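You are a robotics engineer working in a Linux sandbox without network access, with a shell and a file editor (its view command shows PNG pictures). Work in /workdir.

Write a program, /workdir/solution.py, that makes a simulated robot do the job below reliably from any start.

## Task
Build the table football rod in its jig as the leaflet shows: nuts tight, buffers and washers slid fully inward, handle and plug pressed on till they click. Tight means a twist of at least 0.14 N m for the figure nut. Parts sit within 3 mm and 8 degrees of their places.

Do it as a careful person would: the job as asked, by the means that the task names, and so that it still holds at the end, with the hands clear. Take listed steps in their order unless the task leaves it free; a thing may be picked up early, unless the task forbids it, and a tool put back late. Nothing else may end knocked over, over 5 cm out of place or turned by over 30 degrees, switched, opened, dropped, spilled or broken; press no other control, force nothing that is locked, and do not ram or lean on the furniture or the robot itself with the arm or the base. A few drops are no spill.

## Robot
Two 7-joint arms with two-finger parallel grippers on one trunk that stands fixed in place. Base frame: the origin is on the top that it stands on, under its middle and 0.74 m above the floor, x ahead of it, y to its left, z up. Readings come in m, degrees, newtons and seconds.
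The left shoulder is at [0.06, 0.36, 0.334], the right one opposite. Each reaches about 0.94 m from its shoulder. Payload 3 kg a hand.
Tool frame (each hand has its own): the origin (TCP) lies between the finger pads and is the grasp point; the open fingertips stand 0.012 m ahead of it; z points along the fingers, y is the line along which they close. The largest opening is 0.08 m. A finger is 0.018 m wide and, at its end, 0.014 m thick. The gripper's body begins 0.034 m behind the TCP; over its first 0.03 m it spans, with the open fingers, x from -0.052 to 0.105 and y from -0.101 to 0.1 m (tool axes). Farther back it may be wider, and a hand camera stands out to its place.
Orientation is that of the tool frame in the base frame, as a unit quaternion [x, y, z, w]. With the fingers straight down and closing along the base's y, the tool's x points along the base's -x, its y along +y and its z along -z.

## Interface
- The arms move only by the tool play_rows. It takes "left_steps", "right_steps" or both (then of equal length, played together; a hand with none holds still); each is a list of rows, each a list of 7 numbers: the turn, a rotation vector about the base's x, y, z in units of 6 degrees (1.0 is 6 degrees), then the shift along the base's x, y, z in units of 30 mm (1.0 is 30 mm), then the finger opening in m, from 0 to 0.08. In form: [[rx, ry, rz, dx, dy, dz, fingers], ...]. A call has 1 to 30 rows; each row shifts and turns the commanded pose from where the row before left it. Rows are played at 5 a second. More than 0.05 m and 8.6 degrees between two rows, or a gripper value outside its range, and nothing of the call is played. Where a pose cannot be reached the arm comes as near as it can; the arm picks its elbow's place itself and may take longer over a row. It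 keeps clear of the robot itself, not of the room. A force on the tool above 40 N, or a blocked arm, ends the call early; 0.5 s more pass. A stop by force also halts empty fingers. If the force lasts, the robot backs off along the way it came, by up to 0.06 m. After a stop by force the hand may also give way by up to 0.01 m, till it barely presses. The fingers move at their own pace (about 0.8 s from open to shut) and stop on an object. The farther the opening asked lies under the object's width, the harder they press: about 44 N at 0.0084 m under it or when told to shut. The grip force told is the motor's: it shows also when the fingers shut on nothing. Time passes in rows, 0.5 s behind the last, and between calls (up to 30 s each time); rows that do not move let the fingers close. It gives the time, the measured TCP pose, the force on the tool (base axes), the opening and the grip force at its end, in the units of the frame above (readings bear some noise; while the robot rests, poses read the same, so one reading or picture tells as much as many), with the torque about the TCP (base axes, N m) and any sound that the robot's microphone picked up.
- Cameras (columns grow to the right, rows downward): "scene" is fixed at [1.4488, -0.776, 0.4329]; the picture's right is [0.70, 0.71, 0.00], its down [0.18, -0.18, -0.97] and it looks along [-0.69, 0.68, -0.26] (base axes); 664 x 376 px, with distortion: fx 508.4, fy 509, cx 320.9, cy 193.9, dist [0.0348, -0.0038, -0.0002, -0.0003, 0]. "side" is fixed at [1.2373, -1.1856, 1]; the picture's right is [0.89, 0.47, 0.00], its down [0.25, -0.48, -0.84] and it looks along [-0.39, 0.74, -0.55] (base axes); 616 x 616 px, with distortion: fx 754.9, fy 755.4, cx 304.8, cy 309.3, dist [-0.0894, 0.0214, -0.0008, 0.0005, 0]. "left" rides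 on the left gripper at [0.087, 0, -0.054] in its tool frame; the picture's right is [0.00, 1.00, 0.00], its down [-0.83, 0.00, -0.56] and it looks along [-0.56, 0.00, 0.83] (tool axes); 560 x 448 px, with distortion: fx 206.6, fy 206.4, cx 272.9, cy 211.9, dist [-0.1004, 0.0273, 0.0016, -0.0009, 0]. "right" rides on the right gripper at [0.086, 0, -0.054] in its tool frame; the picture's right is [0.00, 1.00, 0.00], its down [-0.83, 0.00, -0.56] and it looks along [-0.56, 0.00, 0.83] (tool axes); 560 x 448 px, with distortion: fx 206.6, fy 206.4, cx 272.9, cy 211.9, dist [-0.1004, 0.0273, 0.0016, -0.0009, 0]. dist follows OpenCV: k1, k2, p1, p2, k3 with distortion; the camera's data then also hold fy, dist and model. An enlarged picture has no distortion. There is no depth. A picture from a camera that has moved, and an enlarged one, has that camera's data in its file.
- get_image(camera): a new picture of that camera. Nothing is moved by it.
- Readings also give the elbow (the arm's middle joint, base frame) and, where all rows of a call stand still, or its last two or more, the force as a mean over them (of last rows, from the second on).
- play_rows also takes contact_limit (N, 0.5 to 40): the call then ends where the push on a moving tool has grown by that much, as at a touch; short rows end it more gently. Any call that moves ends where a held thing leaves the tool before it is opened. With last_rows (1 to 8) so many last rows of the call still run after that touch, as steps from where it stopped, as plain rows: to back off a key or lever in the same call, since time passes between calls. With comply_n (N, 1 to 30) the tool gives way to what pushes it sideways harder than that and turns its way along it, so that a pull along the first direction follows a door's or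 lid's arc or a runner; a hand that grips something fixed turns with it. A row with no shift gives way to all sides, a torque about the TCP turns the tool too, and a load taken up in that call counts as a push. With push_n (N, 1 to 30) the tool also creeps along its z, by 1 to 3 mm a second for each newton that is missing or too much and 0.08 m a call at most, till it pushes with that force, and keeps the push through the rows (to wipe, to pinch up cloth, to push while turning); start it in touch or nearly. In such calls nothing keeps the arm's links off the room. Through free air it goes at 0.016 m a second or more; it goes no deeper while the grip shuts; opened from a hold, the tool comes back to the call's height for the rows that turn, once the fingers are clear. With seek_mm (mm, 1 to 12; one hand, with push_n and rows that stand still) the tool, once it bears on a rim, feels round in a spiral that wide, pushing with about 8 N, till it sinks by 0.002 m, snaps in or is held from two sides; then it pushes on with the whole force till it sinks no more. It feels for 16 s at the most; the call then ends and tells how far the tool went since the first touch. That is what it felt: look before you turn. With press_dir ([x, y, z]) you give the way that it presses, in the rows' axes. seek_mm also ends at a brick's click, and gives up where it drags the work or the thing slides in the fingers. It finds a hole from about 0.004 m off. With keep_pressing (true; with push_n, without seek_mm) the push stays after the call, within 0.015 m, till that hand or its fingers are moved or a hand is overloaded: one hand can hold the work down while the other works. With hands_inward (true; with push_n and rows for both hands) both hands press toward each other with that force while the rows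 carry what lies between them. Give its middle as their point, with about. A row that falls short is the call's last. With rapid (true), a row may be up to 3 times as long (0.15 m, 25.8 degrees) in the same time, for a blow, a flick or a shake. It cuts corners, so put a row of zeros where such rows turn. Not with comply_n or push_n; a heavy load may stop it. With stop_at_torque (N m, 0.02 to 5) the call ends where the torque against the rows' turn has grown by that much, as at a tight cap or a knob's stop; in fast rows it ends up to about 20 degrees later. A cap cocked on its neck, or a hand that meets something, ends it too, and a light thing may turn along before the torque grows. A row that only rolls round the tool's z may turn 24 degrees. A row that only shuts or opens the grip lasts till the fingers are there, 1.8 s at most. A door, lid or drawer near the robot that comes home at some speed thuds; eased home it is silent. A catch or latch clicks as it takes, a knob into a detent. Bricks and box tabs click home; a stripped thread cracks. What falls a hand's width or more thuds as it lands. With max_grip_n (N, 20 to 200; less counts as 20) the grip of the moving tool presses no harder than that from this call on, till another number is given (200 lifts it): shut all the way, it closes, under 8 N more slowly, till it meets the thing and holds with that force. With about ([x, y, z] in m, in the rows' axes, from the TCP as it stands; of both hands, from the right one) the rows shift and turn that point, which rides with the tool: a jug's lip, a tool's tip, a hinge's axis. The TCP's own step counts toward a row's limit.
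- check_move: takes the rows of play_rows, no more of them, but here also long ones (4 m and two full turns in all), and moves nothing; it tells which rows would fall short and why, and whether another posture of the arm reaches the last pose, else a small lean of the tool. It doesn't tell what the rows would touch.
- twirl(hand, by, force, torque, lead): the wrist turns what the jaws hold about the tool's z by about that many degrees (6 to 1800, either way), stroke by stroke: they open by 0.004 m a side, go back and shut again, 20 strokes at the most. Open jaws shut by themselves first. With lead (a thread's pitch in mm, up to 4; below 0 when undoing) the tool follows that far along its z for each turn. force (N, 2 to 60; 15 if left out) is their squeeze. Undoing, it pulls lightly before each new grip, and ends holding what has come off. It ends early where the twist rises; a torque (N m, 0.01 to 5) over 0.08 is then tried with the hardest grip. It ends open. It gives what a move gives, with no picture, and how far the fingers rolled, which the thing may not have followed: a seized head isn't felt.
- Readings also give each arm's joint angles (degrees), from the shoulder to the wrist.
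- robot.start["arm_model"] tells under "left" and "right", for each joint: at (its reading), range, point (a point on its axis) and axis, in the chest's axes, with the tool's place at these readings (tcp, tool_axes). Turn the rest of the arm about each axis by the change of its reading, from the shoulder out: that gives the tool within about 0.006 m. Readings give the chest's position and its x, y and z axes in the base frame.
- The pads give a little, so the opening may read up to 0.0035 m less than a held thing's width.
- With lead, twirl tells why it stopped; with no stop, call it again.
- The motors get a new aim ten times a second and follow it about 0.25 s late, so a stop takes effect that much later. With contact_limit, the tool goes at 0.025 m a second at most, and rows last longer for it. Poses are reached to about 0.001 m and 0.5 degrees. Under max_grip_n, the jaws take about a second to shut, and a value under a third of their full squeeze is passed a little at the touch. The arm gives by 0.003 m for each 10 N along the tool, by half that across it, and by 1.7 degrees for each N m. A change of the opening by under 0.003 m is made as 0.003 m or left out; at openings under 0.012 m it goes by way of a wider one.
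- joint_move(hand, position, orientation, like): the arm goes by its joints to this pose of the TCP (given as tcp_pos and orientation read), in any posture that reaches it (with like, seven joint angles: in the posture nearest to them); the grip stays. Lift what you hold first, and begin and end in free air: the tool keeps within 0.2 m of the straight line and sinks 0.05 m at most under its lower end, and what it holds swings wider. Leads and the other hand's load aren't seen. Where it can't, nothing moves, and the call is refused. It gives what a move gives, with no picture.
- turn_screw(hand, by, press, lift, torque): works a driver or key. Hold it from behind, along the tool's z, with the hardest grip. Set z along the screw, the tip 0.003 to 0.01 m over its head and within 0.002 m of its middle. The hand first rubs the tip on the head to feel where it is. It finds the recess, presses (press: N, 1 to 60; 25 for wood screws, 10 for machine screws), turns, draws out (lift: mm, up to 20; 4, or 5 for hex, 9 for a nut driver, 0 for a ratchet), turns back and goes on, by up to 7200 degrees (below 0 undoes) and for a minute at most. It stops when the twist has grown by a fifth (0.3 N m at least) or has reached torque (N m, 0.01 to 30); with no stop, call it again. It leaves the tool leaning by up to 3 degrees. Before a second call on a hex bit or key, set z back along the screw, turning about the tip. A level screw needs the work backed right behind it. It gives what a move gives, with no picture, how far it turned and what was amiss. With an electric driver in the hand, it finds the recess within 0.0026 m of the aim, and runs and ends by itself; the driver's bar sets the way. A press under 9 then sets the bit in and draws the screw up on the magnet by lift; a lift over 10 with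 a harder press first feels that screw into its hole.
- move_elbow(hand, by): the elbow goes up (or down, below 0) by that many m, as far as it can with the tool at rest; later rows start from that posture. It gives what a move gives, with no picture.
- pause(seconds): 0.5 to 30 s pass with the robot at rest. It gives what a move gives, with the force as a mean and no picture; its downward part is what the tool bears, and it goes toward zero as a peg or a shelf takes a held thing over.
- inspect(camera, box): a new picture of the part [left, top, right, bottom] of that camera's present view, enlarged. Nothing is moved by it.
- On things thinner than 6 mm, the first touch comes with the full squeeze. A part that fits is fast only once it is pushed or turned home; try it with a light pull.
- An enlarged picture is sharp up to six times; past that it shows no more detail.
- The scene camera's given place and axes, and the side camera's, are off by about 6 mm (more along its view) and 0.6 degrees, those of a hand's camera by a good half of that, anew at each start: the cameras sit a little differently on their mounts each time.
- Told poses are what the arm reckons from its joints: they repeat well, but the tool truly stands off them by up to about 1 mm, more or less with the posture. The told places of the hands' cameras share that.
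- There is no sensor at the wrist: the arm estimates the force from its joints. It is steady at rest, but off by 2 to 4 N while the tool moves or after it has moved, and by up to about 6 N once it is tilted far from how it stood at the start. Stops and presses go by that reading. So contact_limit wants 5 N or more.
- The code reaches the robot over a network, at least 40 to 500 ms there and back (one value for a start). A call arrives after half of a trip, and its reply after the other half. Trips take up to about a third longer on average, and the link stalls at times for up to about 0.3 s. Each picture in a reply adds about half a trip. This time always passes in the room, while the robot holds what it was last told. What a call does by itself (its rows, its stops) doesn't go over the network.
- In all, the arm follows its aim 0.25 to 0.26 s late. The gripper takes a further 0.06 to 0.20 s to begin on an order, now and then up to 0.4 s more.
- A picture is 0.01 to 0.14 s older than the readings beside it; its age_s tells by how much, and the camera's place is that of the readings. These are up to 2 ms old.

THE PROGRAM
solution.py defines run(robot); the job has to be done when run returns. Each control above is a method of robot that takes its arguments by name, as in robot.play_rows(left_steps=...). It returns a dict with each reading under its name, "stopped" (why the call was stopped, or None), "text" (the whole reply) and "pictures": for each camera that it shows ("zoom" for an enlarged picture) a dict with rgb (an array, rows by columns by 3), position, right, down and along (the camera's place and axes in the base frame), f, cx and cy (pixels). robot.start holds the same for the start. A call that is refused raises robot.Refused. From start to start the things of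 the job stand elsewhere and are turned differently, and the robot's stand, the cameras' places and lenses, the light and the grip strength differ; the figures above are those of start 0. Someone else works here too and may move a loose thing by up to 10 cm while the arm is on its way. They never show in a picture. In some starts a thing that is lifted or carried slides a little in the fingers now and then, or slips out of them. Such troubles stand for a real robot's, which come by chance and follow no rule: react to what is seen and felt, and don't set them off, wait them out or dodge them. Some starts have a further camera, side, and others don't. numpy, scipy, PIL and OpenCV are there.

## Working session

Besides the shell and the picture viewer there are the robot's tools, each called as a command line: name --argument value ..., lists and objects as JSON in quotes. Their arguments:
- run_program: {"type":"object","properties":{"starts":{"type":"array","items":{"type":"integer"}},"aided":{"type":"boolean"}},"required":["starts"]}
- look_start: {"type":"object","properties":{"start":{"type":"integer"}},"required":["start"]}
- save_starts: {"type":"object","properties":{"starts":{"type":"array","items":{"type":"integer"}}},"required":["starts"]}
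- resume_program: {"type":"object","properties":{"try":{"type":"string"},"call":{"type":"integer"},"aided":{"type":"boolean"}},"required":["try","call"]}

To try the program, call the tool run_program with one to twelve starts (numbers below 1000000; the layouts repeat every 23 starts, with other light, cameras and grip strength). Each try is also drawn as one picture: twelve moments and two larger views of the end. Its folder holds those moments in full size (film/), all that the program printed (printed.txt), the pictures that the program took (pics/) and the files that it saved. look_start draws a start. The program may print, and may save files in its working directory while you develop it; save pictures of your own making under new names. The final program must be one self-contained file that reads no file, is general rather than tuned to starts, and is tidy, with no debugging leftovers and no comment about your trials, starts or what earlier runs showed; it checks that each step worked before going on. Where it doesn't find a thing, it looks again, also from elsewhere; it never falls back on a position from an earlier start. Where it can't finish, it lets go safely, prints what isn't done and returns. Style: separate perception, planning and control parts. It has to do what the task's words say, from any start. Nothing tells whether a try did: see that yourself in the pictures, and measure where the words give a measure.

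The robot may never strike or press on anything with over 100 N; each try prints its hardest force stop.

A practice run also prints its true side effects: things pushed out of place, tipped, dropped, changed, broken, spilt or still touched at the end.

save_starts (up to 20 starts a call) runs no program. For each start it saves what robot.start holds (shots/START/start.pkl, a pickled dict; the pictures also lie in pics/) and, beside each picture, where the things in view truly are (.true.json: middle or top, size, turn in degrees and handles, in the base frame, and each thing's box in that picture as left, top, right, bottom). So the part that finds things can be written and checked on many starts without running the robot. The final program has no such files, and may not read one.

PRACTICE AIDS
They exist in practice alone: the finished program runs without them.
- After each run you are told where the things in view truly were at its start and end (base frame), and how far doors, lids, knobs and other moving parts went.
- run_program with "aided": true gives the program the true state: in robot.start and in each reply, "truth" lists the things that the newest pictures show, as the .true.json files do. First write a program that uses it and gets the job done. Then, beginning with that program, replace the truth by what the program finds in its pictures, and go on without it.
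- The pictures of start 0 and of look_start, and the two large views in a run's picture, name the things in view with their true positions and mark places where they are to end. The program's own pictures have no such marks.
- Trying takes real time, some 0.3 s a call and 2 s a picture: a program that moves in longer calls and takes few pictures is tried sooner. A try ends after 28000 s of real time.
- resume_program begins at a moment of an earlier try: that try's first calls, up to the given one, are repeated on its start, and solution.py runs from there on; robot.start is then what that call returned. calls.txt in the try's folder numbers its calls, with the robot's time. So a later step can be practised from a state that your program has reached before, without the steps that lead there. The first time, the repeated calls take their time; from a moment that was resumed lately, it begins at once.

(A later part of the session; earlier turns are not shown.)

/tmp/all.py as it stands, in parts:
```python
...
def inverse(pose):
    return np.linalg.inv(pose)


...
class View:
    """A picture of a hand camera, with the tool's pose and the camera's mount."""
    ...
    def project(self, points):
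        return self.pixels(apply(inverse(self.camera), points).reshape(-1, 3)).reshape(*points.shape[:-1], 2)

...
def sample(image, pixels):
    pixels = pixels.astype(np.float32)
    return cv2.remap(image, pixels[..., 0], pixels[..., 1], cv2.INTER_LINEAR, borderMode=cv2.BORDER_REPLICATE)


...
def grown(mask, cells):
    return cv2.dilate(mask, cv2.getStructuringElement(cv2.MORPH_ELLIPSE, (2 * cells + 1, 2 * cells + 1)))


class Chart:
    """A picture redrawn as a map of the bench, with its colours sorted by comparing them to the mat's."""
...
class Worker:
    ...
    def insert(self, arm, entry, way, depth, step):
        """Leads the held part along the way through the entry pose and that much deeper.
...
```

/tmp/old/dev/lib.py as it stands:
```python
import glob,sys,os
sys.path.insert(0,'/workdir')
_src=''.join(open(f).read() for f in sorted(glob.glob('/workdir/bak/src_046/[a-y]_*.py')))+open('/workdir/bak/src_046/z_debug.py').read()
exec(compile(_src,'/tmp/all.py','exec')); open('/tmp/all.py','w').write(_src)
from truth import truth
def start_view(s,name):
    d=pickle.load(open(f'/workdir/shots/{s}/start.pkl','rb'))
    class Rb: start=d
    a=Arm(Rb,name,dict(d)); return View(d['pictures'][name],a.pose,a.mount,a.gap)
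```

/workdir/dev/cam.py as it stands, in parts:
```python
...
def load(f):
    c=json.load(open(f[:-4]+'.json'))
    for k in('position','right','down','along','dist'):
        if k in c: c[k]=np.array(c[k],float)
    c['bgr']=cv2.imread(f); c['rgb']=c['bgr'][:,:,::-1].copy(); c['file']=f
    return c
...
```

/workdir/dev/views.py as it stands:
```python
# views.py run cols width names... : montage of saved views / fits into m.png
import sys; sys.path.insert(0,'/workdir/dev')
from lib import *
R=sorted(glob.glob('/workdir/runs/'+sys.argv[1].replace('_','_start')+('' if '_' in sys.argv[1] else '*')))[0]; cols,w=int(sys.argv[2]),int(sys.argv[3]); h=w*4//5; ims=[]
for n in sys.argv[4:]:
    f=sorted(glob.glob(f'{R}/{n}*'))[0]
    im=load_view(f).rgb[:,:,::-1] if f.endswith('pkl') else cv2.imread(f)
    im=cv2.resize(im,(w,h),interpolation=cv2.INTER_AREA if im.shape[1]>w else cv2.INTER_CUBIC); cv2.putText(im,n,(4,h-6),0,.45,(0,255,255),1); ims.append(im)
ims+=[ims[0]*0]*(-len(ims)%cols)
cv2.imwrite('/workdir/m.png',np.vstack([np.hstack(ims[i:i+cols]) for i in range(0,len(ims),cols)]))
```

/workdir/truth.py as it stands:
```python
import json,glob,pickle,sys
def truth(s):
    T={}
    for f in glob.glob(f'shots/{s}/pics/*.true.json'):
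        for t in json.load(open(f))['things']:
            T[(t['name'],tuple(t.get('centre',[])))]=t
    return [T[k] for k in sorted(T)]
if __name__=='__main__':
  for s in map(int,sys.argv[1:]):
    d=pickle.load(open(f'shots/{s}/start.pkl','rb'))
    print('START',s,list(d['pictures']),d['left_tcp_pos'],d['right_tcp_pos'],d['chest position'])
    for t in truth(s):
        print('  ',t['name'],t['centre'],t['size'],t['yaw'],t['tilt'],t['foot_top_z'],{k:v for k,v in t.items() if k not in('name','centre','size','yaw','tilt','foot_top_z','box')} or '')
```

```bash
cd /workdir && python3 dev/views.py 063_1003 4 400 pics/491_zoom.png pics/493_zoom.png pics/495_zoom.png pics/498_zoom.png pics/501_zoom.png pics/526_zoom.png pics/528_zoom.png pics/531_zoom.png pics/557_zoom.png pics/559_zoom.png pics/561_zoom.png pics/565_zoom.png pics/590_zoom.png pics/592_zoom.png pics/594_zoom.png pics/620_zoom.png pics/622_zoom.png pics/629_zoom.png pics/631_zoom.png pics/634_zoom.png; cat src/d_control.py; cat runs/063_start1003/pics/561_zoom.json
```

```text
# ============================================================================
# Control
# ============================================================================

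ROW_SHIFT, ROW_TURN, ROW_GRID, ROWS_PER_CALL = 30 * MM, 6.0, 0.1 * MM, 30
TRAVEL, CARRY, NEAR, CREEP = 40 * MM, 25 * MM, 5 * MM, 1 * MM
WIDE_OPEN = 80 * MM
MOST_SQUASH, LIGHTEST_GRIP = 2.45 * MM, 2.5
WRIST_MIDDLE = -45.0
WRIST_BEHIND, WRIST_ASIDE = 207 * MM, 88 * MM
WRIST_NEAREST, WRIST_FARTHEST = 245 * MM, 700 * MM
SWING_HEIGHT, LOWEST_SWING = 0.17, 0.1


@dataclass
class Load:
    """A held part: its pose in the tool frame, the grip on it and the pose from which it was taken."""
    kind: Kind
    pose: np.ndarray
    grip: Grip
    taken: np.ndarray


class Arm:
    """One arm with its hand camera. Keeps track of the commanded pose, from which the rows count."""

    def __init__(self, robot, name, readings):
        self.robot, self.name, self.readings = robot, name, readings
        self.side = 1 if name == "left" else -1
        self.aim, self.doubt = self.pose, 0.3
        self.opening, self.load, self.heard, self.tried = WIDE_OPEN, None, "", []
        self.lens = robot.start["pictures"][name]
        camera = np.eye(4)
        axes = np.c_[self.lens["right"], self.lens["down"], self.lens["along"]]
        camera[:3, :3], camera[:3, 3] = Rotation.from_matrix(axes).as_matrix(), self.lens["position"]
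        self.mount = inverse(self.pose) @ camera
        self.shoulder = np.add(readings["chest position"], readings["arm_model"][name]["point"][0])

    @property
    def pose(self):
        pose = shift(*self.readings[self.name + "_tcp_pos"])
        pose[:3, :3] = Rotation.from_quat(self.readings[self.name + "_orientation"]).as_matrix()
        return pose

    @property
    def gap(self):
        return self.readings[self.name + "_finger_gap"]

    @property
    def grip_force(self):
        return self.readings[self.name + "_finger_force"]

    @property
    def force(self):
        return np.array(self.readings[self.name + "_contact_force"])

    def bearing(self, tool):
        return bearing(origin(tool) - self.shoulder)

    def reaches(self, tool):
        x, y, z = apply(inverse(tool), self.shoulder)
        return WRIST_NEAREST < np.hypot(np.hypot(x, y) - WRIST_ASIDE, z + WRIST_BEHIND) < WRIST_FARTHEST

    def has_tried(self, tool):
        """Whether about this tool pose has been tried in vain on what still lies there."""
        return any(is_near(tool, earlier, 5 * MM, 10) for earlier in self.tried)

    def wrist_turn(self, tool):
        """How far from the middle of its range the last joint stands at this tool pose, with the elbow up."""
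        return wrapped(self.side * (tool_yaw(tool) - self.bearing(tool)) - WRIST_MIDDLE)

    def yaw(self, tool):
        """The tool's yaw, counted within the wrist's range."""
        return self.bearing(tool) + self.side * (self.wrist_turn(tool) + WRIST_MIDDLE)

    def steps_to(self, goal, pace):
        """How many rows the way from the commanded pose to the goal takes."""
        gap = difference(goal, self.aim)
        swing = max(abs(self.yaw(goal) - self.yaw(self.aim)), length(gap[3:]))
        return int(max(1, np.ceil(length(gap[:3]) / pace), np.ceil(swing / min(7.5, 1.0 + 300 * pace))))

    def rows_through(self, poses):
        """Rows that lead the commanded pose through the poses."""
        rows = []
        for pose in poses:
            step = difference(pose, self.aim)
            step = np.r_[np.round(step[:3] / ROW_GRID) * ROW_GRID, np.round(step[3:], 2)]
            self.aim = shift(*(origin(self.aim) + step[:3])) @ turn(*step[3:]) @ shift(*-origin(self.aim)) @ self.aim
            rows.append([*(step[3:] / ROW_TURN).tolist(), *(step[:3] / ROW_SHIFT).tolist(), float(self.opening)])
        return rows

    def rows_to(self, goal, count):
        """Rows along a straight line, with the yaw going the way that the wrist allows."""
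        start, yaws = self.aim, (self.yaw(self.aim), self.yaw(goal))
        leans = [turn(z=-yaw) @ shift(*-origin(pose)) @ pose for yaw, pose in zip(yaws, (start, goal))]
        lean_change = rotation_vector(leans[1] @ inverse(leans[0]))
        return self.rows_through(
            shift(*((1 - t) * origin(start) + t * origin(goal))) @ turn(z=(1 - t) * yaws[0] + t * yaws[1])
            @ turn(*(t * lean_change)) @ leans[0] for t in np.arange(1, count + 1) / count)

    def still_rows(self, count):
        return [[0.0] * 6 + [float(self.opening)]] * count

    def note(self, reply):
        self.readings.update(reply)
        self.heard += str(reply.get("heard") or "")
        return reply

    def lose_aim(self):
        """After a stop the commanded pose is wherever the robot left it."""
        self.aim, self.doubt = self.pose, 25.0

    def play(self, rows, **limits):
        return play({self: rows}, **limits)

    def trust_reading(self):
        """At rest in free air the reading scatters about the commanded pose, so it tells where that is."""
        gain = self.doubt / (self.doubt + 1.0)
        step = gain * difference(self.pose, self.aim)
        self.aim = shift(*(origin(self.aim) + step[:3])) @ turn(*step[3:]) @ shift(*-origin(self.aim)) @ self.aim
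        self.doubt = self.doubt * (1 - gain) + 0.02

    def move(self, *goals, pace=TRAVEL, settle=4):
        move({self: goals}, pace, settle)

    def rise(self, height, pace=TRAVEL):
        """Goes straight up to that height. An arm that is wound up may fall short, once it is clear of the bench."""
        try:
            if self.aim[2, 3] < height - 2 * MM:
                self.move(at_height(self.aim, height), pace=pace, settle=0)
        except Trouble:
            if self.aim[2, 3] < LOWEST_SWING:
                raise

    def swing(self, goal):
        """Goes to the goal by the joints, into the posture with the elbow up."""
        self.rise(SWING_HEIGHT)
        posture = [-self.side * self.bearing(goal), 10, 0, 135, 0, 40, self.wrist_turn(goal) + WRIST_MIDDLE]
        reply = self.note(self.robot.joint_move(
            hand=self.name, position=origin(goal).tolist(), like=[float(angle) for angle in posture],
            orientation=Rotation.from_matrix(goal[:3, :3]).as_quat().tolist()))
        if reply["stopped"]:
            self.lose_aim()
            raise Trouble(f"a move was stopped: {reply['stopped']}")
        self.aim, self.doubt = goal, 1.0

    def travel(self, goal, height, pace=TRAVEL):
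        """Goes to the goal by way of that height. Rows wind the arm up in time, so long empty ways go by the joints."""
        if not self.load and (length(origin(goal) - origin(self.aim)) > 0.2
                              or abs(self.readings[self.name + "_joint angles"][2]) > 45):
            with contextlib.suppress(self.robot.Refused):
                self.swing(at_height(goal, max(goal[2, 3], SWING_HEIGHT)))
        over = [at_height(pose, height) for pose in (self.aim, goal) if pose[2, 3] < height - 2 * MM]
        self.move(*over, goal, pace=pace)

    def feel(self, goal, pace, limit):
        """Goes toward the goal till the push has grown by the limit; returns why it stopped, or None."""
        return play(rows_along({self: [goal]}, pace, 2), contact_limit=limit)

    def set_fingers(self, opening):
        self.opening = float(np.clip(opening, 0, WIDE_OPEN))
        self.play(self.still_rows(3))

    def close_on(self, grip):
        """Closes the fingers on a part. On a soft one they try till they hold it and yet leave it round."""
        opening = grip.width - grip.squeeze
        self.set_fingers(opening)
        for _ in range(6 if grip.soft else 0):
            squashed = self.gap < grip.width - MOST_SQUASH
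            if self.grip_force > LIGHTEST_GRIP and not squashed:
                return
            opening += 0.5 * MM if squashed else -0.5 * MM
            self.set_fingers(grip.width + 4 * MM)
            self.set_fingers(opening)

    def holds(self, grip):
        return self.grip_force > 1.5 and -4.5 * MM < self.gap - grip.width < 1.5 * MM + grip.slack

    def let_go(self, width):
        self.load = None
        self.set_fingers(width + 10 * MM)

    def press(self, way, travel, force):
        """Pushes on along the way in short steps, up to that force; returns whether something clicked."""
        self.heard, start, unloaded = "", self.aim, self.force
        for distance in np.arange(1.5 * MM, travel, 1.5 * MM):
            stopped = play(rows_along({self: [moved(start, distance * way)]}, CREEP, 2))
            if self.clicked or stopped or (unloaded - self.force) @ way > force:
                break
        self.move(moved(self.aim, (origin(self.pose) - origin(self.aim)) @ way * way), pace=NEAR)
        return self.clicked

    @property
    def clicked(self):
        return "snap" in self.heard or "click" in self.heard

    def twirl(self, angle, torque):
        """Turns a nut down; returns whether the twist has reached the torque."""
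        reply = self.note(self.robot.twirl(hand=self.name, by=float(np.clip(angle, 6, 1800)), force=40,
                                           torque=torque, lead=THREAD_PITCH / MM))
        self.opening = float(np.clip(self.gap, 0, WIDE_OPEN))
        self.lose_aim()
        return "torque asked" in (reply["stopped"] or "")

    def picture(self):
        picture = self.robot.get_image(camera=self.name)["pictures"][self.name]
        return View(picture, self.pose, self.mount, self.gap)

    def close_up(self, points, margin=8):
        """An enlarged picture of the part of the view in which the points lie."""
        whole = View(self.lens, self.pose, self.mount, self.gap)
        pixels = whole.project(points)
        low = np.clip(pixels.min(axis=0) - margin, 0, whole.size - 24)
        high = np.clip(pixels.max(axis=0) + margin, low + 20, whole.size - 1)
        reply = self.robot.inspect(camera=self.name, box=[int(v) for v in (*low, *high)])
        return View(reply["pictures"]["zoom"], self.pose, self.mount, self.gap)


def rows_along(ways, pace, settle):
    """For each arm, rows through its goals; the arms keep in step."""
    rows = {arm: [] for arm in ways}
    for goals in zip(*ways.values()):
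        count = max(arm.steps_to(goal, pace) for arm, goal in zip(ways, goals))
        for arm, goal in zip(ways, goals):
            rows[arm] += arm.rows_to(goal, count)
    return {arm: rows[arm] + arm.still_rows(settle) for arm in ways}


def play(rows, **limits):
    """Plays each arm's rows; returns why they were stopped, or None."""
    lead = next(iter(rows))
    for first in range(0, len(rows[lead]), ROWS_PER_CALL):
        steps = {arm.name + "_steps": rows[arm][first:first + ROWS_PER_CALL] for arm in rows}
        reply = lead.note(lead.robot.play_rows(**steps, **limits))
        if reply["stopped"]:
            for arm in rows:
                arm.lose_aim()
            return reply["stopped"]
    return None


def move(ways, pace=TRAVEL, settle=4):
    """Moves each arm through free air along its goals."""
    stopped = play(rows_along(ways, pace, settle))
    if stopped:
        raise Trouble(f"a move was stopped: {stopped}")
    for arm in ways:
        if not is_near(arm.pose, arm.aim, 8 * MM, 3):
            arm.lose_aim()
            raise Trouble(f"the {arm.name} arm fell short of its goal")
        if settle:
            arm.trust_reading()
{"position": [0.5567, 0.0824, 0.0673], "right": [0.0099, 1.0, 0.0007], "down": [0.4334, -0.0049, 0.9012], "along": [0.9012, -0.0087, -0.4334], "f": 1140.3, "cx": 262.1, "cy": 200.0, "age_s": 0.053}
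```

View /workdir/m.png

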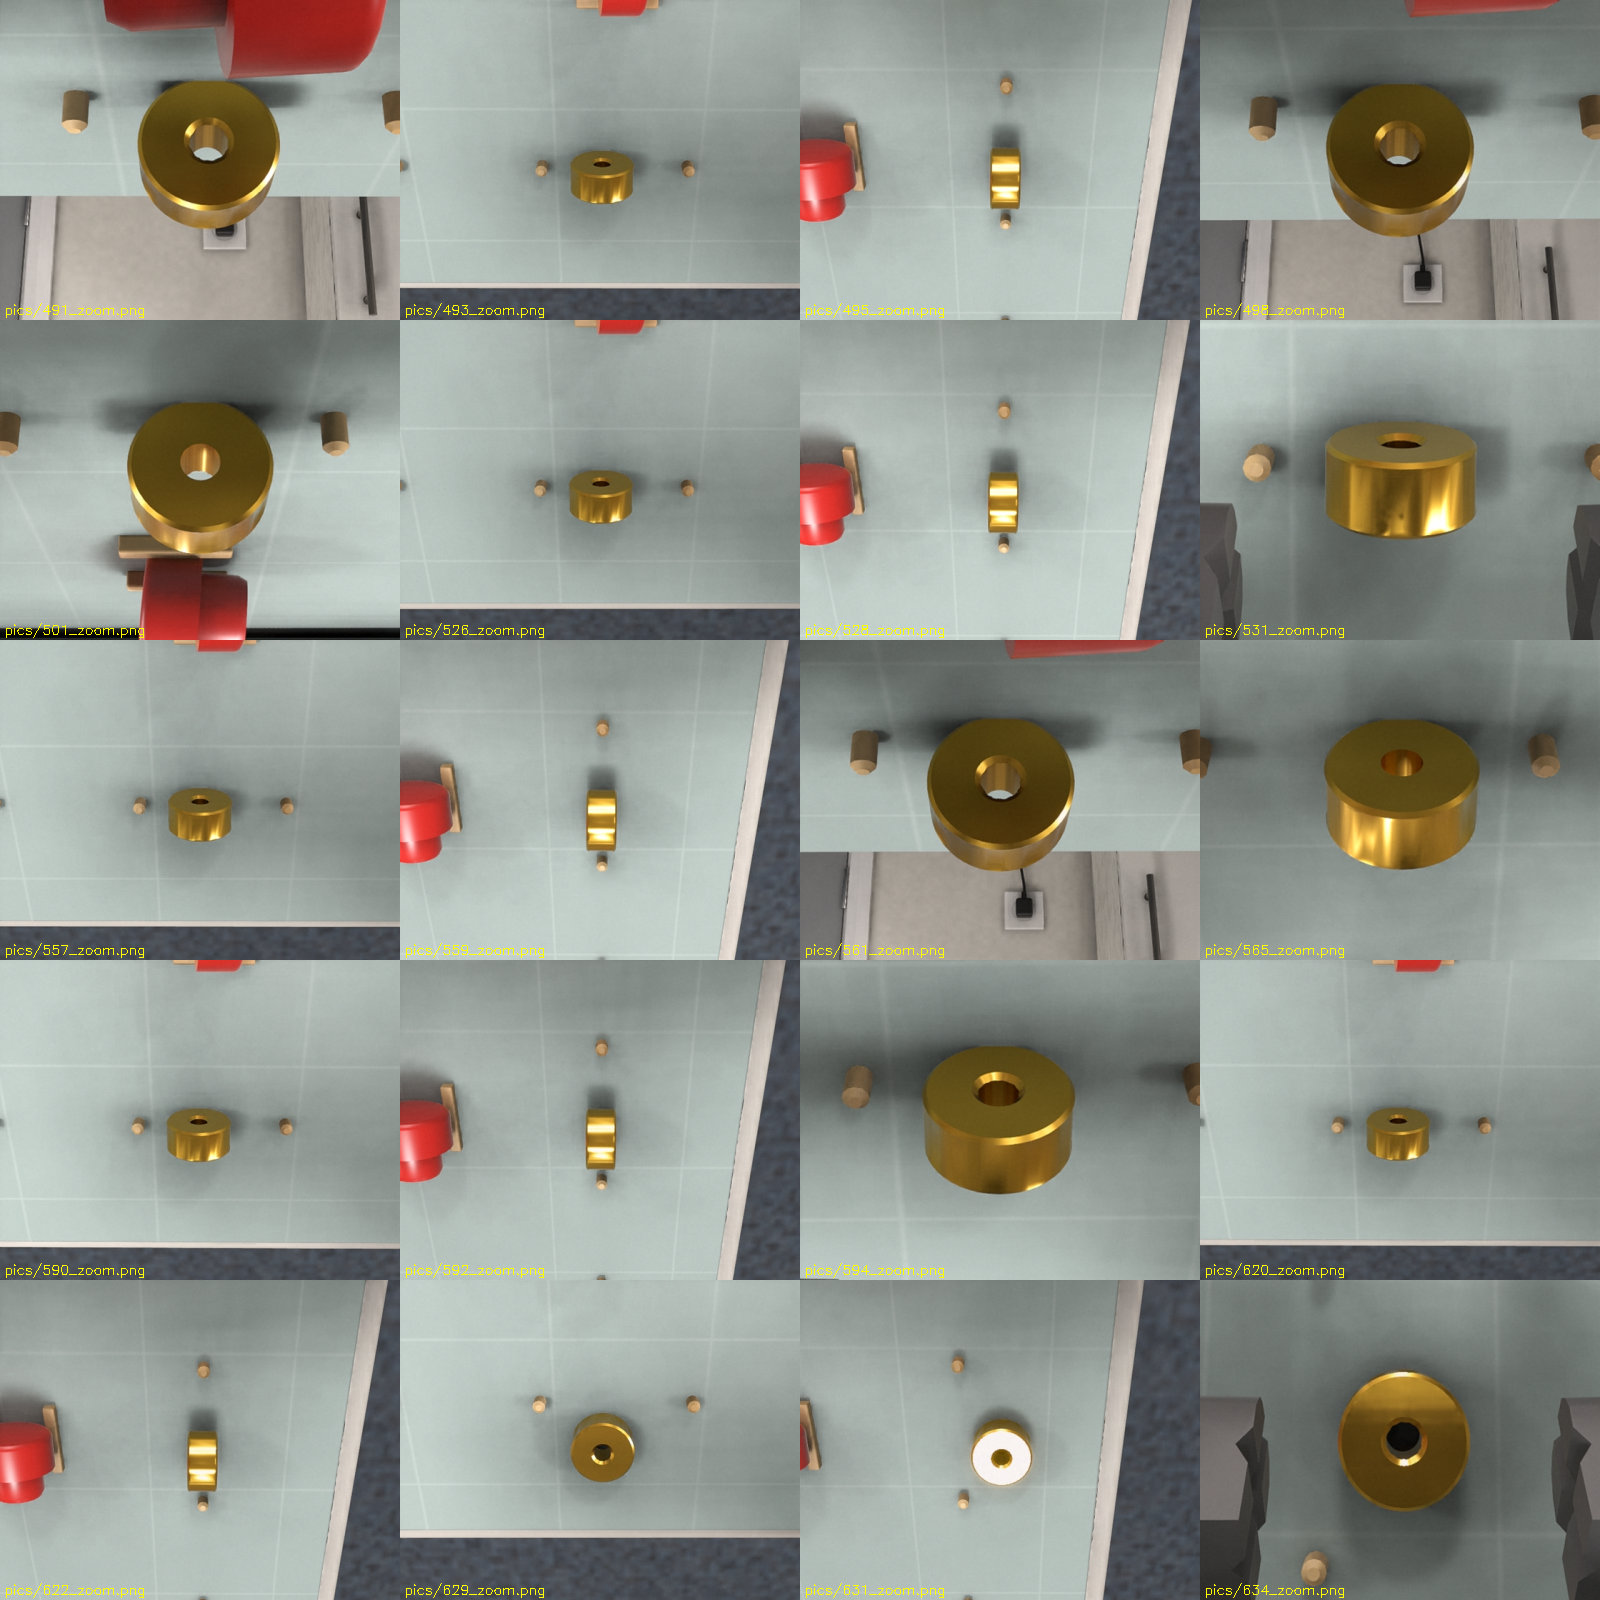

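```bash
cd /workdir && cat src/a_model.py; cat dev/lib.py; cat build.sh
```

```text
"""Builds the table football rod in its jig, in the order of the leaflet.

Parts of this file:
  geometry    rigid transforms and the shapes of the parts and of the hand
  perception  finding parts in the hand cameras' pictures, camera calibration
  planning    grasps, viewpoints and free places
  control     moving the arms and fingers
  task        the leaflet's steps, each with its check

Lengths are in metres and angles in degrees; shapes are drawn in millimetres.
"""
import contextlib
import copy
import itertools
from dataclasses import dataclass, replace
from functools import partial

import cv2
import numpy as np
from scipy.ndimage import median_filter
from scipy.spatial.transform import Rotation

MM = 0.001


class Trouble(Exception):
    """A step did not work."""


# ============================================================================
# Geometry
# ============================================================================

def shift(x=0.0, y=0.0, z=0.0):
    pose = np.eye(4)
    pose[:3, 3] = x, y, z
    return pose


def turn(x=0.0, y=0.0, z=0.0):
    pose = np.eye(4)
    pose[:3, :3] = Rotation.from_rotvec([x, y, z], degrees=True).as_matrix()
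    return pose


def twist(six):
    return shift(*six[:3]) @ turn(*six[3:6])


def inverse(pose):
    return np.linalg.inv(pose)


def apply(pose, points):
    return np.asarray(points) @ pose[:3, :3].T + pose[:3, 3]


def origin(pose):
    return pose[:3, 3].copy()


def moved(pose, by):
    """The pose shifted along the base's axes."""
    return shift(*by) @ pose


def raised(pose, by):
    return shift(z=by) @ pose


def at_height(pose, z):
    return raised(pose, z - pose[2, 3])


def rotation_vector(pose):
    return Rotation.from_matrix(pose[:3, :3]).as_rotvec(degrees=True)


def difference(pose, reference):
    """Shift and turn that lead from the reference to the pose, in the base's axes."""
    return np.r_[origin(pose) - origin(reference), rotation_vector(pose @ inverse(reference))]


def is_near(pose, reference, distance, angle):
    miss = difference(pose, reference)
    return length(miss[:3]) < distance and length(miss[3:]) < angle


def heading(pose):
    """Turn about the vertical of a pose whose z axis points roughly up."""
    return np.degrees(np.arctan2(pose[1, 0] - pose[0, 1], pose[0, 0] + pose[1, 1]))


def bearing(vector):
    return np.degrees(np.arctan2(vector[1], vector[0]))


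def levelled(pose):
    return shift(*origin(pose)) @ turn(z=heading(pose))


def through(right, left):
    """The upright pose midway between two points whose y axis runs from the first to the second."""
    x, y, z = (left - right) / length(left - right)
    return shift(*(left + right) / 2) @ turn(z=np.degrees(np.arctan2(-x, y))) @ turn(x=np.degrees(np.arcsin(z)))


def tilt(pose, reference=np.eye(4), axis=2):
    """The angle between an axis of the pose and the same axis of the reference."""
    return np.degrees(np.arccos(np.clip(pose[:3, axis] @ reference[:3, axis], -1, 1)))


def wrapped(angle, middle=0.0):
    return (angle - middle + 180.0) % 360.0 - 180.0 + middle


def length(vector):
    return float(np.linalg.norm(vector))


UP, DOWN = np.array([0.0, 0.0, 1.0]), np.array([0.0, 0.0, -1.0])
FINGERS_DOWN = turn(y=180)
ACROSS, ALL_ROUND = (90, -90), tuple(range(0, 360, 45))


def tool_down(position, yaw=0.0):
    return shift(*position) @ turn(z=yaw) @ FINGERS_DOWN


def tool_yaw(tool):
    return heading(tool @ FINGERS_DOWN)


def lean(tool):
    return tilt(tool, FINGERS_DOWN)


def box(xs, ys, zs, rounding=0.3):
    low, high = np.sort([xs, ys, zs], axis=1).T
    octant = np.array([v for v in itertools.product(range(4), repeat=3) if sum(v) == 3], float)
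    octant /= np.linalg.norm(octant, axis=1, keepdims=True)
    signs = np.array(list(itertools.product((-1, 1), repeat=3)))
    corners = signs[:, None] * ((high - low) / 2 - rounding + rounding * octant)
    return ((low + high) / 2 + corners).reshape(-1, 3) * MM


def lathe(profile, axis="z", at=(0, 0, 0), sides=48):
    """Body of revolution from (radius, place along the axis) pairs."""
    angles = np.arange(sides) * 2 * np.pi / sides
    rings = np.vstack([np.c_[r * np.cos(angles), r * np.sin(angles), np.full(sides, h)] for r, h in profile])
    return (np.roll(rings, "zxy".index(axis), axis=1) + at) * MM


def cylinder(radius, start, end, axis="z", chamfer=0.6, at=(0, 0, 0)):
    return lathe([(radius - chamfer, start), (radius, start + chamfer),
                  (radius, end - chamfer), (radius - chamfer, end)], axis, at)


@dataclass
class Piece:
    """A convex piece of a shape.

    cue names the colour by which its outline shows; without one it only hides
    other outlines. With a normal it is a mark on a face, such as a hole.
    """
    points: np.ndarray
    cue: str = None
    normal: tuple = None


# A figure's half has its origin on the stud's axis in the joint face, x toward
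# the feet and z along the stud. Round parts for the rod have their axis along y.

def figure_half(side):
    return [Piece(box((-20, 22), (-14.95, 14.95), (0, 14 * side), 3.0), "red"),
            Piece(box((-39.9, -20), (-8.9, 8.9), (0, 10 * side), 3.8), "red"),
            Piece(box((22, 34), (-8.5, 8.5), (0, 8.5 * side), 0.8)),
            Piece(box((34, 60.2), (-6.9, 6.9), (0, 5.5 * side), 1.2), "red"),
            Piece(box((60.2, 74.9), (-11.9, 11.9), (0, 7.4 * side), 1.5), "dark"),
            Piece(lathe([(7.5, -15.5), (7.5, 15.5)], "y", sides=12))]


def nest_shape():
    pieces = [Piece(box((-24.45, 24.45), (-18.45, 18.45), (-19.8, 0)), "wood")]
    for sx, sy in itertools.product((-1, 1), repeat=2):
        pieces += [Piece(box((24.45 * sx, 13.55 * sx), (18.45 * sy, 15.5 * sy), (-1, 7)), "wood"),
                   Piece(box((24.45 * sx, 21.5 * sx), (15.5 * sy, 8.9 * sy), (-1, 7)), "wood")]
    return pieces


def hand_shape(gap):
    """Fingers and palm in the tool frame, a little oversize."""
    half = gap / MM / 2
    pieces = [Piece(box((-30, 30), (-101, 101), (-90, -35), 3))]
    for side in (-1, 1):
        tip = box((-9.3, 9.3), (side * (half - 0.3), side * (half + 14.5)), (-6, 10.5), 1.5)
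        neck = box((-9.3, 9.3), (side * (half + 8), side * (half + 16)), (-8, -5))
        wrist = box((-10.5, 10.5), (side * (half + 12), side * (half + 27)), (-34, -21))
        pieces += [Piece(tip), Piece(np.vstack([neck, wrist]))]
    return pieces


def slab(xs, ys, z, step):
    """A grid of points at one z."""
    axes = [np.linspace(low, high, int(np.ceil((high - low) / step)) + 1) for low, high in (xs, ys)]
    return np.stack(np.meshgrid(*axes, [z]), axis=-1).reshape(-1, 3) * MM


FINGER_POINTS = np.vstack([slab((-9.7, 9.7), (0, np.interp(z, (-22, -6), (28, 16))), z, 2)
                           for z in range(12, -34, -4)])
PALM_SECTIONS = ((20, -33), (25, -46), (27, -60), (31, -75), (31, -90))
BODY_POINTS = np.vstack([*(slab((-x, x), (-102, 102), z, 4) for x, z in PALM_SECTIONS),
                         slab((-54, -26), (-19, 19), -46, 4), slab((74, 100), (-14, 14), -49, 4),
                         slab((74, 114), (-14, 14), -68, 4), lathe([(145, -207)], sides=120)])


def hand_points(gap):
    """Points all through the fingers, the palm and the camera and round the wrist, in the tool frame."""
    finger = FINGER_POINTS + (0, gap / 2, 0)
    return np.vstack([finger, finger * (1, -1, 1), BODY_POINTS])


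def disc(radius, height):
    return lathe([(radius, height)])


@dataclass(eq=False)
class Kind:
    """A kind of part.

    A lie is a pose in which it can rest over a point of the mat, with the turn after which it
    looks the same again; the first is the one to fit it from. The look is the coloured pieces by
    which it is told from afar. The stand is what may hide some of it while it lies there.
    """
    name: str
    shape: list
    lies: list
    look: list = None
    stand: tuple = ()

    def __post_init__(self):
        self.cue, self.core = self.shape[0].cue, self.shape[0].points.mean(axis=0)
        self.look = self.look or [piece for piece in self.shape if piece.cue == self.cue]
        self.points = np.vstack([piece.points for piece in self.shape if piece.cue] or [self.shape[0].points])
        self.middle = (self.points.min(axis=0) + self.points.max(axis=0)) / 2
        self.is_long = np.ptp(self.points, axis=0).max() > 50 * MM


@dataclass(eq=False)
class Part:
    """A part in its pose; it is studied once that has been seen from two sides."""
    kind: Kind
    pose: np.ndarray
    studied: bool = False

    @property
    def outlines(self):
        return [apply(self.pose, piece.points) for piece in self.kind.shape]

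    @property
    def middle(self):
        return apply(self.pose, self.kind.middle)

    def is_at(self, other):
        return length(apply(self.pose, self.kind.core) - apply(other.pose, other.kind.core)) < 11 * MM

    def is_seated_as(self, other):
        return other is not None and is_near(other.pose, self.pose, 2.5 * MM, 5)


def lying(height, repeat, attitude=np.eye(4)):
    return shift(z=height * MM) @ attitude, repeat


NEST_PITCH = 150 * MM
FOOT_REST = Piece(box((62, 73), (-10, 10), (-19.8, 7)), "wood")
NEST = Kind("nest", nest_shape(), [lying(32, 360)], nest_shape() + [FOOT_REST])
PLATE = Kind("plate", [Piece(box((-57, 70), (-186, 186), (-32, -19.8)))]
             + [Piece(FOOT_REST.points + (0, k * NEST_PITCH, 0)) for k in (-1, 0, 1)], [])
BACK = Kind("figure back", figure_half(-1) + [Piece(cylinder(2.5, -7, 24))], [lying(14, 360)])
FRONT = Kind("figure front", figure_half(1) + [Piece(disc(2.9, 14), "hole", (0, 0, 1))], [lying(0, 360)])
NUT = Kind("nut", [Piece(cylinder(10.47, 0, 10), "brass")], [lying(0, 0), lying(10.5, 180, turn(x=90))])
BUFFER = Kind("buffer", [Piece(cylinder(13.48, -11, 11, "y"), "dark")], [lying(13.5, 180), lying(11, 0, turn(x=90))])
WASHER = Kind("washer", [Piece(cylinder(13.5, -2, 2, "y"), "white")], [lying(13.5, 180), lying(2, 0, turn(x=90))],
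              stand=(Piece(box((-11, 11), (-6, 6), (-13.5, -5))),))
HANDLE = Kind("handle", [Piece(cylinder(15.96, -50.1, 50.1, "y"), "dark")], [lying(16, 180)])
PLUG = Kind("plug", [Piece(lathe([(13.2, 0), (13.45, 0.4), (13.45, 10.15), (12.95, 11.4), (11.7, 11.9)], "y"), "red"),
                     Piece(lathe([(7.97, -10.1), (8.97, -8), (8.97, 0)], "y"), "red")],
            [lying(13.5, 360), lying(10.1, 0, turn(x=90)), lying(11.9, 0, turn(x=-90))])
GREY_BAND = Piece(cylinder(7.05, -31, 31, "y", 0.2), "dark")
ROD = Kind("rod", [GREY_BAND, Piece(cylinder(7, -593, -31, "y")), Piece(cylinder(7, 31, 37, "y"))], [lying(26, 360)],
           look=[GREY_BAND, Piece(box((-7, 7), (-130, -31), (-7, 7)), "other"),
                 Piece(box((-7, 7), (42, 52), (-7, 7)), "mat")])

FIGURE = Kind("figure", figure_half(1) + figure_half(-1), [])
ROD_PIECE = Kind("piece of rod", [Piece(cylinder(7, -35, 35, "y"))], [])

COUNTS = {BACK: 3, FRONT: 3, HANDLE: 1, PLUG: 1, NUT: 3, BUFFER: 2, WASHER: 2, ROD: 1}
HALVES, ROUND = (BACK, FRONT), (BUFFER, WASHER, HANDLE, PLUG)

LEAFLET_BEHIND_JIG, LEAFLET_HEIGHT = 265 * MM, 400 * MM
RING_STOP = 19 * MM
NEST_ABOVE_MAT, PLATE_THICKNESS = 32 * MM, 12.2 * MM
HALF_THICKNESS = 14 * MM
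STUD_TIP = 24 * MM
SEAT_IN_NEST = shift(-1 * MM, 0, HALF_THICKNESS)
BAND_FROM_MIDDLE_HOLE = shift(y=333 * MM)
ROD_ENDS = {-1: 260 * MM, 1: 370 * MM}
HALF_LENGTHS = {BUFFER: 11 * MM, WASHER: 2 * MM, HANDLE: 50 * MM}
HANDLE_BORE = 59 * MM
SPIGOT = 10 * MM
THREAD_PITCH = 0.8 * MM
FINGER_EDGE, FINGERTIP = 9 * MM, 12 * MM
NUT_FACE = shift(z=10 * MM)


def spun_toward(kind, pose, direction):
    """The pose; for a round part, turned about its axis so that its top, as it lies on its rim, faces that way."""
    x, y, z = direction @ pose[:3, :3]
    if kind is NUT:
        return pose @ turn(z=np.degrees(np.arctan2(-x, y)))
    return pose @ turn(y=np.degrees(np.arctan2(x, z))) if kind in ROUND else pose
import glob,sys,os
sys.path.insert(0,'/workdir')
_src=''.join(open(f).read() for f in sorted(glob.glob('/workdir/src/[a-y]_*.py')))+open('/workdir/src/z_debug.py').read()
exec(compile(_src,'/tmp/all.py','exec')); open('/tmp/all.py','w').write(_src)
from truth import truth
def start_view(s,name):
    d=pickle.load(open(f'/workdir/shots/{s}/start.pkl','rb'))
    class Rb: start=d
    a=Arm(Rb,name,dict(d)); return View(d['pictures'][name],a.pose,a.mount,a.gap)
#!/bin/bash
# build.sh [dev-main [checkpoint]]  : with an argument, a development build
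cd /workdir
if [ -n "$1" ]; then cat src/[a-y]_*.py src/z_debug.py "$1" > solution.py; else cat src/[a-y]_*.py > solution.py; fi
if [ -n "$2" ]; then echo "STATE='$(cat $2)'" >> solution.py; fi
python3 -c "import ast;ast.parse(open('solution.py').read())"
```

```bash
cd /workdir && cat runs/063_start1003/pics/509_left.json; echo; ls runs/063_start1003/pics | grep -E "left.png" | tr '\n' ' '; cat > dev/peg.py <<'EOF'
import sys; sys.path.insert(0,'/workdir/dev')
from lib import *
import json
def pic(run,name):
    j=json.load(open(f'/workdir/runs/{run}/pics/{name}.json'))
    rgb=cv2.imread(f'/workdir/runs/{run}/pics/{name}.png')[:,:,::-1].copy()
    cam=np.eye(4); cam[:3,:3]=Rotation.from_matrix(np.c_[j['right'],j['down'],j['along']]).as_matrix(); cam[:3,3]=j['position']
    mount=np.eye(4); mount[:3,:3]=Rotation.from_matrix(np.c_[[0,1,0],[-.83,0,-.56],[-.56,0,.83]]).as_matrix(); mount[:3,3]=(.087,0,-.054)
    j['rgb']=rgb
    return View(j,cam@inverse(mount),mount,0.08)
if __name__=='__main__':
    run=sys.argv[1]; ims=[]
    for n in sys.argv[2:]:
        v=pic(run,n); ch=Chart(v,0.009)
        cells=np.indices(Chart.CELLS).reshape(2,-1).T
        pts=np.c_[Chart.CORNER+cells*Chart.CELL,np.full(len(cells),ch.level)]
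        rgb=sample(v.rgb,v.project(pts).reshape(*Chart.CELLS,2))
        fr=grown(np.uint8(ch.colours["red"]+ch.colours["brass"]>0.3),2)>0
        w=np.dstack([255*(ch.colours['other']>0.5),255*((ch.colours['wood']>0.5)&~fr),255*ch.colours['wood']]).astype(np.uint8)
        sl=(slice(170,290),slice(300,500))
        ims.append(np.hstack([cv2.resize(a[sl],None,fx=4,fy=4,interpolation=cv2.INTER_NEAREST) for a in (rgb[:,:,::-1],w)]))
    cv2.imwrite('/workdir/m.png',np.vstack(ims))
EOF
first=$(ls runs/063_start1003/pics | grep -E "left.png" | sed -n 2p | sed 's/.png//'); python3 dev/peg.py 063_start1003 $first 509_left
```

```text
{"position": [0.4933, 0.2546, 0.3352], "right": [0.0041, 1.0, -0.0023], "down": [0.9555, -0.0033, 0.2949], "along": [0.2949, -0.0033, -0.9555], "f": 206.6, "cx": 272.9, "cy": 211.9, "fy": 206.4, "dist": [-0.1004, 0.0273, 0.0016, -0.0009, 0], "model": "radial", "age_s": 0.037}
000_left.png 032_left.png 058_left.png 236_left.png 373_left.png 438_left.png 509_left.png 539_left.png 573_left.png 603_left.png 
```

View /workdir/m.png

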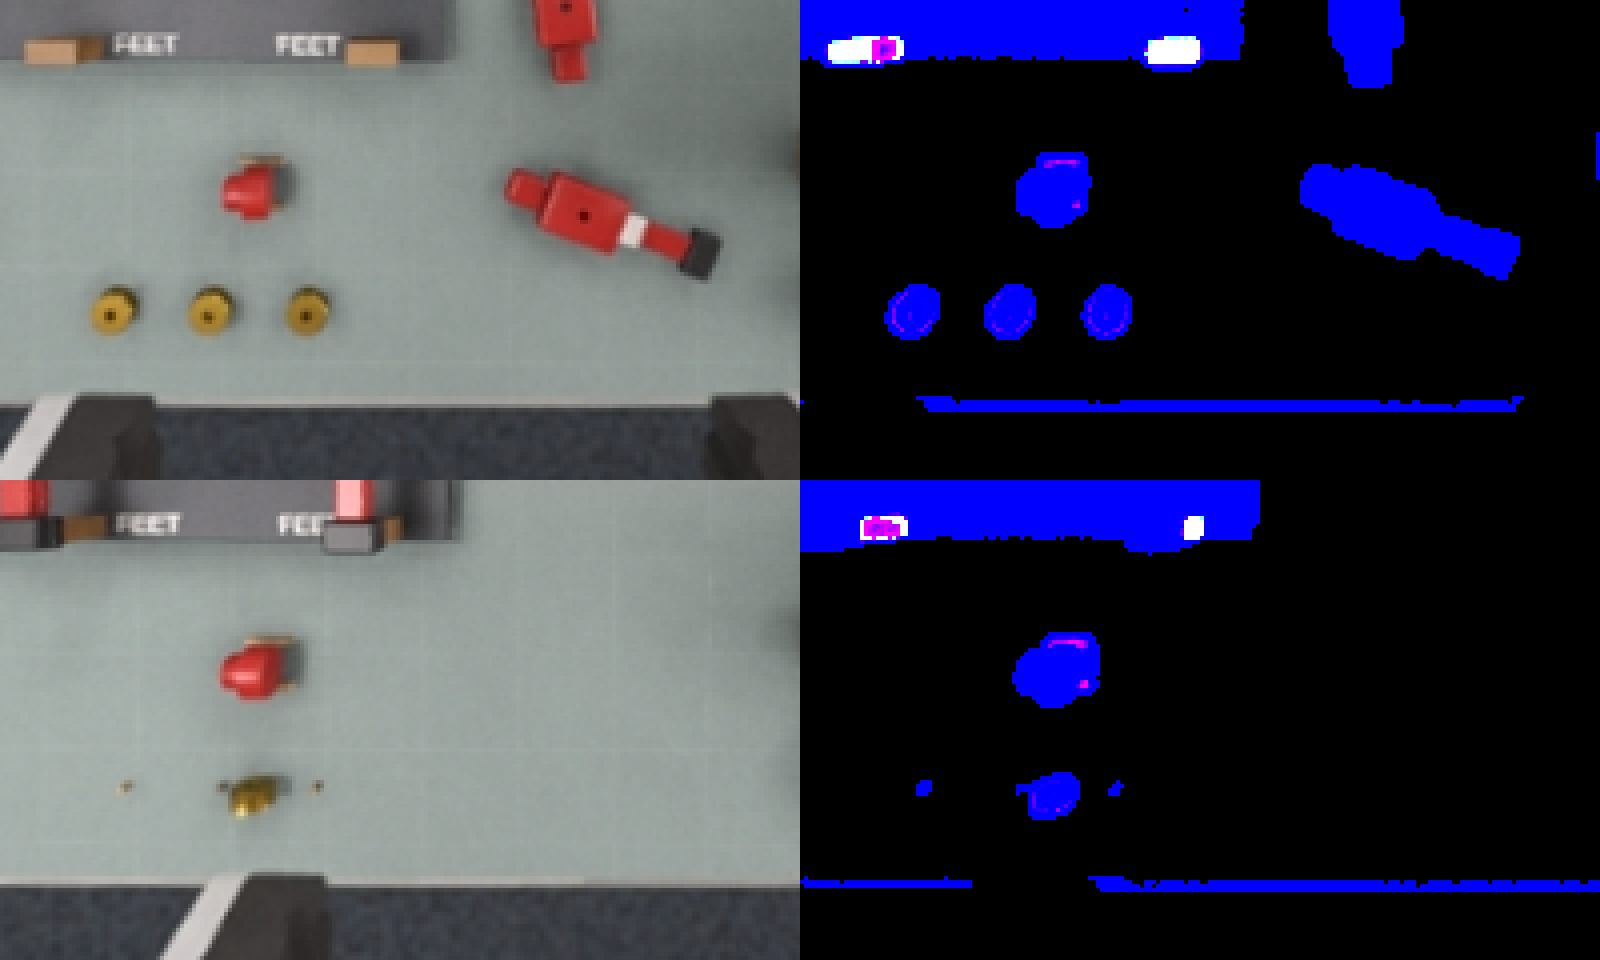

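```bash
cd /workdir && for s in $(seq 1000 1011); do echo "== $s $(tail -1 runs/063_start$s/calls.txt)"; cut -c1-110 runs/063_start$s/printed.txt | head -8; done; cat sub.py
```

```text
== 1000 623 1469.7 s play_rows
figure back 3: a move was stopped: stopped in row 8 (left hand): the held thing left the tool; the commanded p
nut 3: a move was stopped: stopped in row 5 (left hand): the held thing left the tool; the commanded pose is n
The rod is built.
== 1001 596 1645.7 s play_rows
figure back 3: a move was stopped: stopped in row 4 (left hand): the held thing left the tool; the commanded p
The rod is built.
== 1002 614 1458.0 s play_rows
figure back 2: the figure back is not where it was expected
figure back 3: a move was stopped: stopped in row 16 (left hand): the held thing left the tool; the commanded 
The rod is built.
== 1003 586 1341.1 s play_rows
figure front 2: a move was stopped: stopped in row 8 (left hand): the held thing left the tool; the commanded 
nut 2: a move was stopped: stopped in row 4 (left hand): the held thing left the tool; the commanded pose is n
nut 3: the fingers met something on the way to the nut
nut 3: the fingers met something on the way to the nut
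nut 3: the fingers met something on the way to the nut
nut 3: the fingers met something on the way to the nut
nut 3: the fingers met something on the way to the nut
nut 3: a move was stopped: stopped in row 5 (left hand): the held thing left the tool; the commanded pose is n
== 1004 579 1493.5 s play_rows
The rod is built.
== 1005 608 1500.3 s play_rows
figure back 3: the figure front is not where it was expected
The rod is built.
== 1006 629 1638.1 s play_rows
figure back 1: the figure back is not where it was expected
figure back 2: a move was stopped: stopped in row 1 (right hand): the held thing left the tool; the commanded 
The rod is built.
== 1007 565 1426.1 s play_rows
The rod is built.
== 1008 582 1543.0 s play_rows
nut 2: a move was stopped: stopped in row 9 (left hand): the held thing left the tool; the commanded pose is n
The rod is built.
== 1009 592 1599.7 s play_rows
The rod is built.
== 1010 575 1606.6 s play_rows
figure back 3: a move was stopped: stopped in row 5 (left hand): the held thing left the tool; the commanded p
The rod is built.
== 1011 584 1423.5 s play_rows
The rod is built.
A,B,C,D,T,Z=['/workdir/src/'+n for n in('a_model.py','b_perception.py','c_planning.py','d_control.py','e_task.py','z_debug.py')]
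def sub(f,a,b,n=1):
    s=open(f).read(); assert s.count(a)>=1,(f,a); assert n!=1 or s.count(a)==1,(s.count(a),a); open(f,'w').write(s.replace(a,b))
def between(f,a,b,new):
    s=open(f).read(); i=s.index(a); j=s.index(b,i+1); open(f,'w').write(s[:i]+new+s[j:])
```

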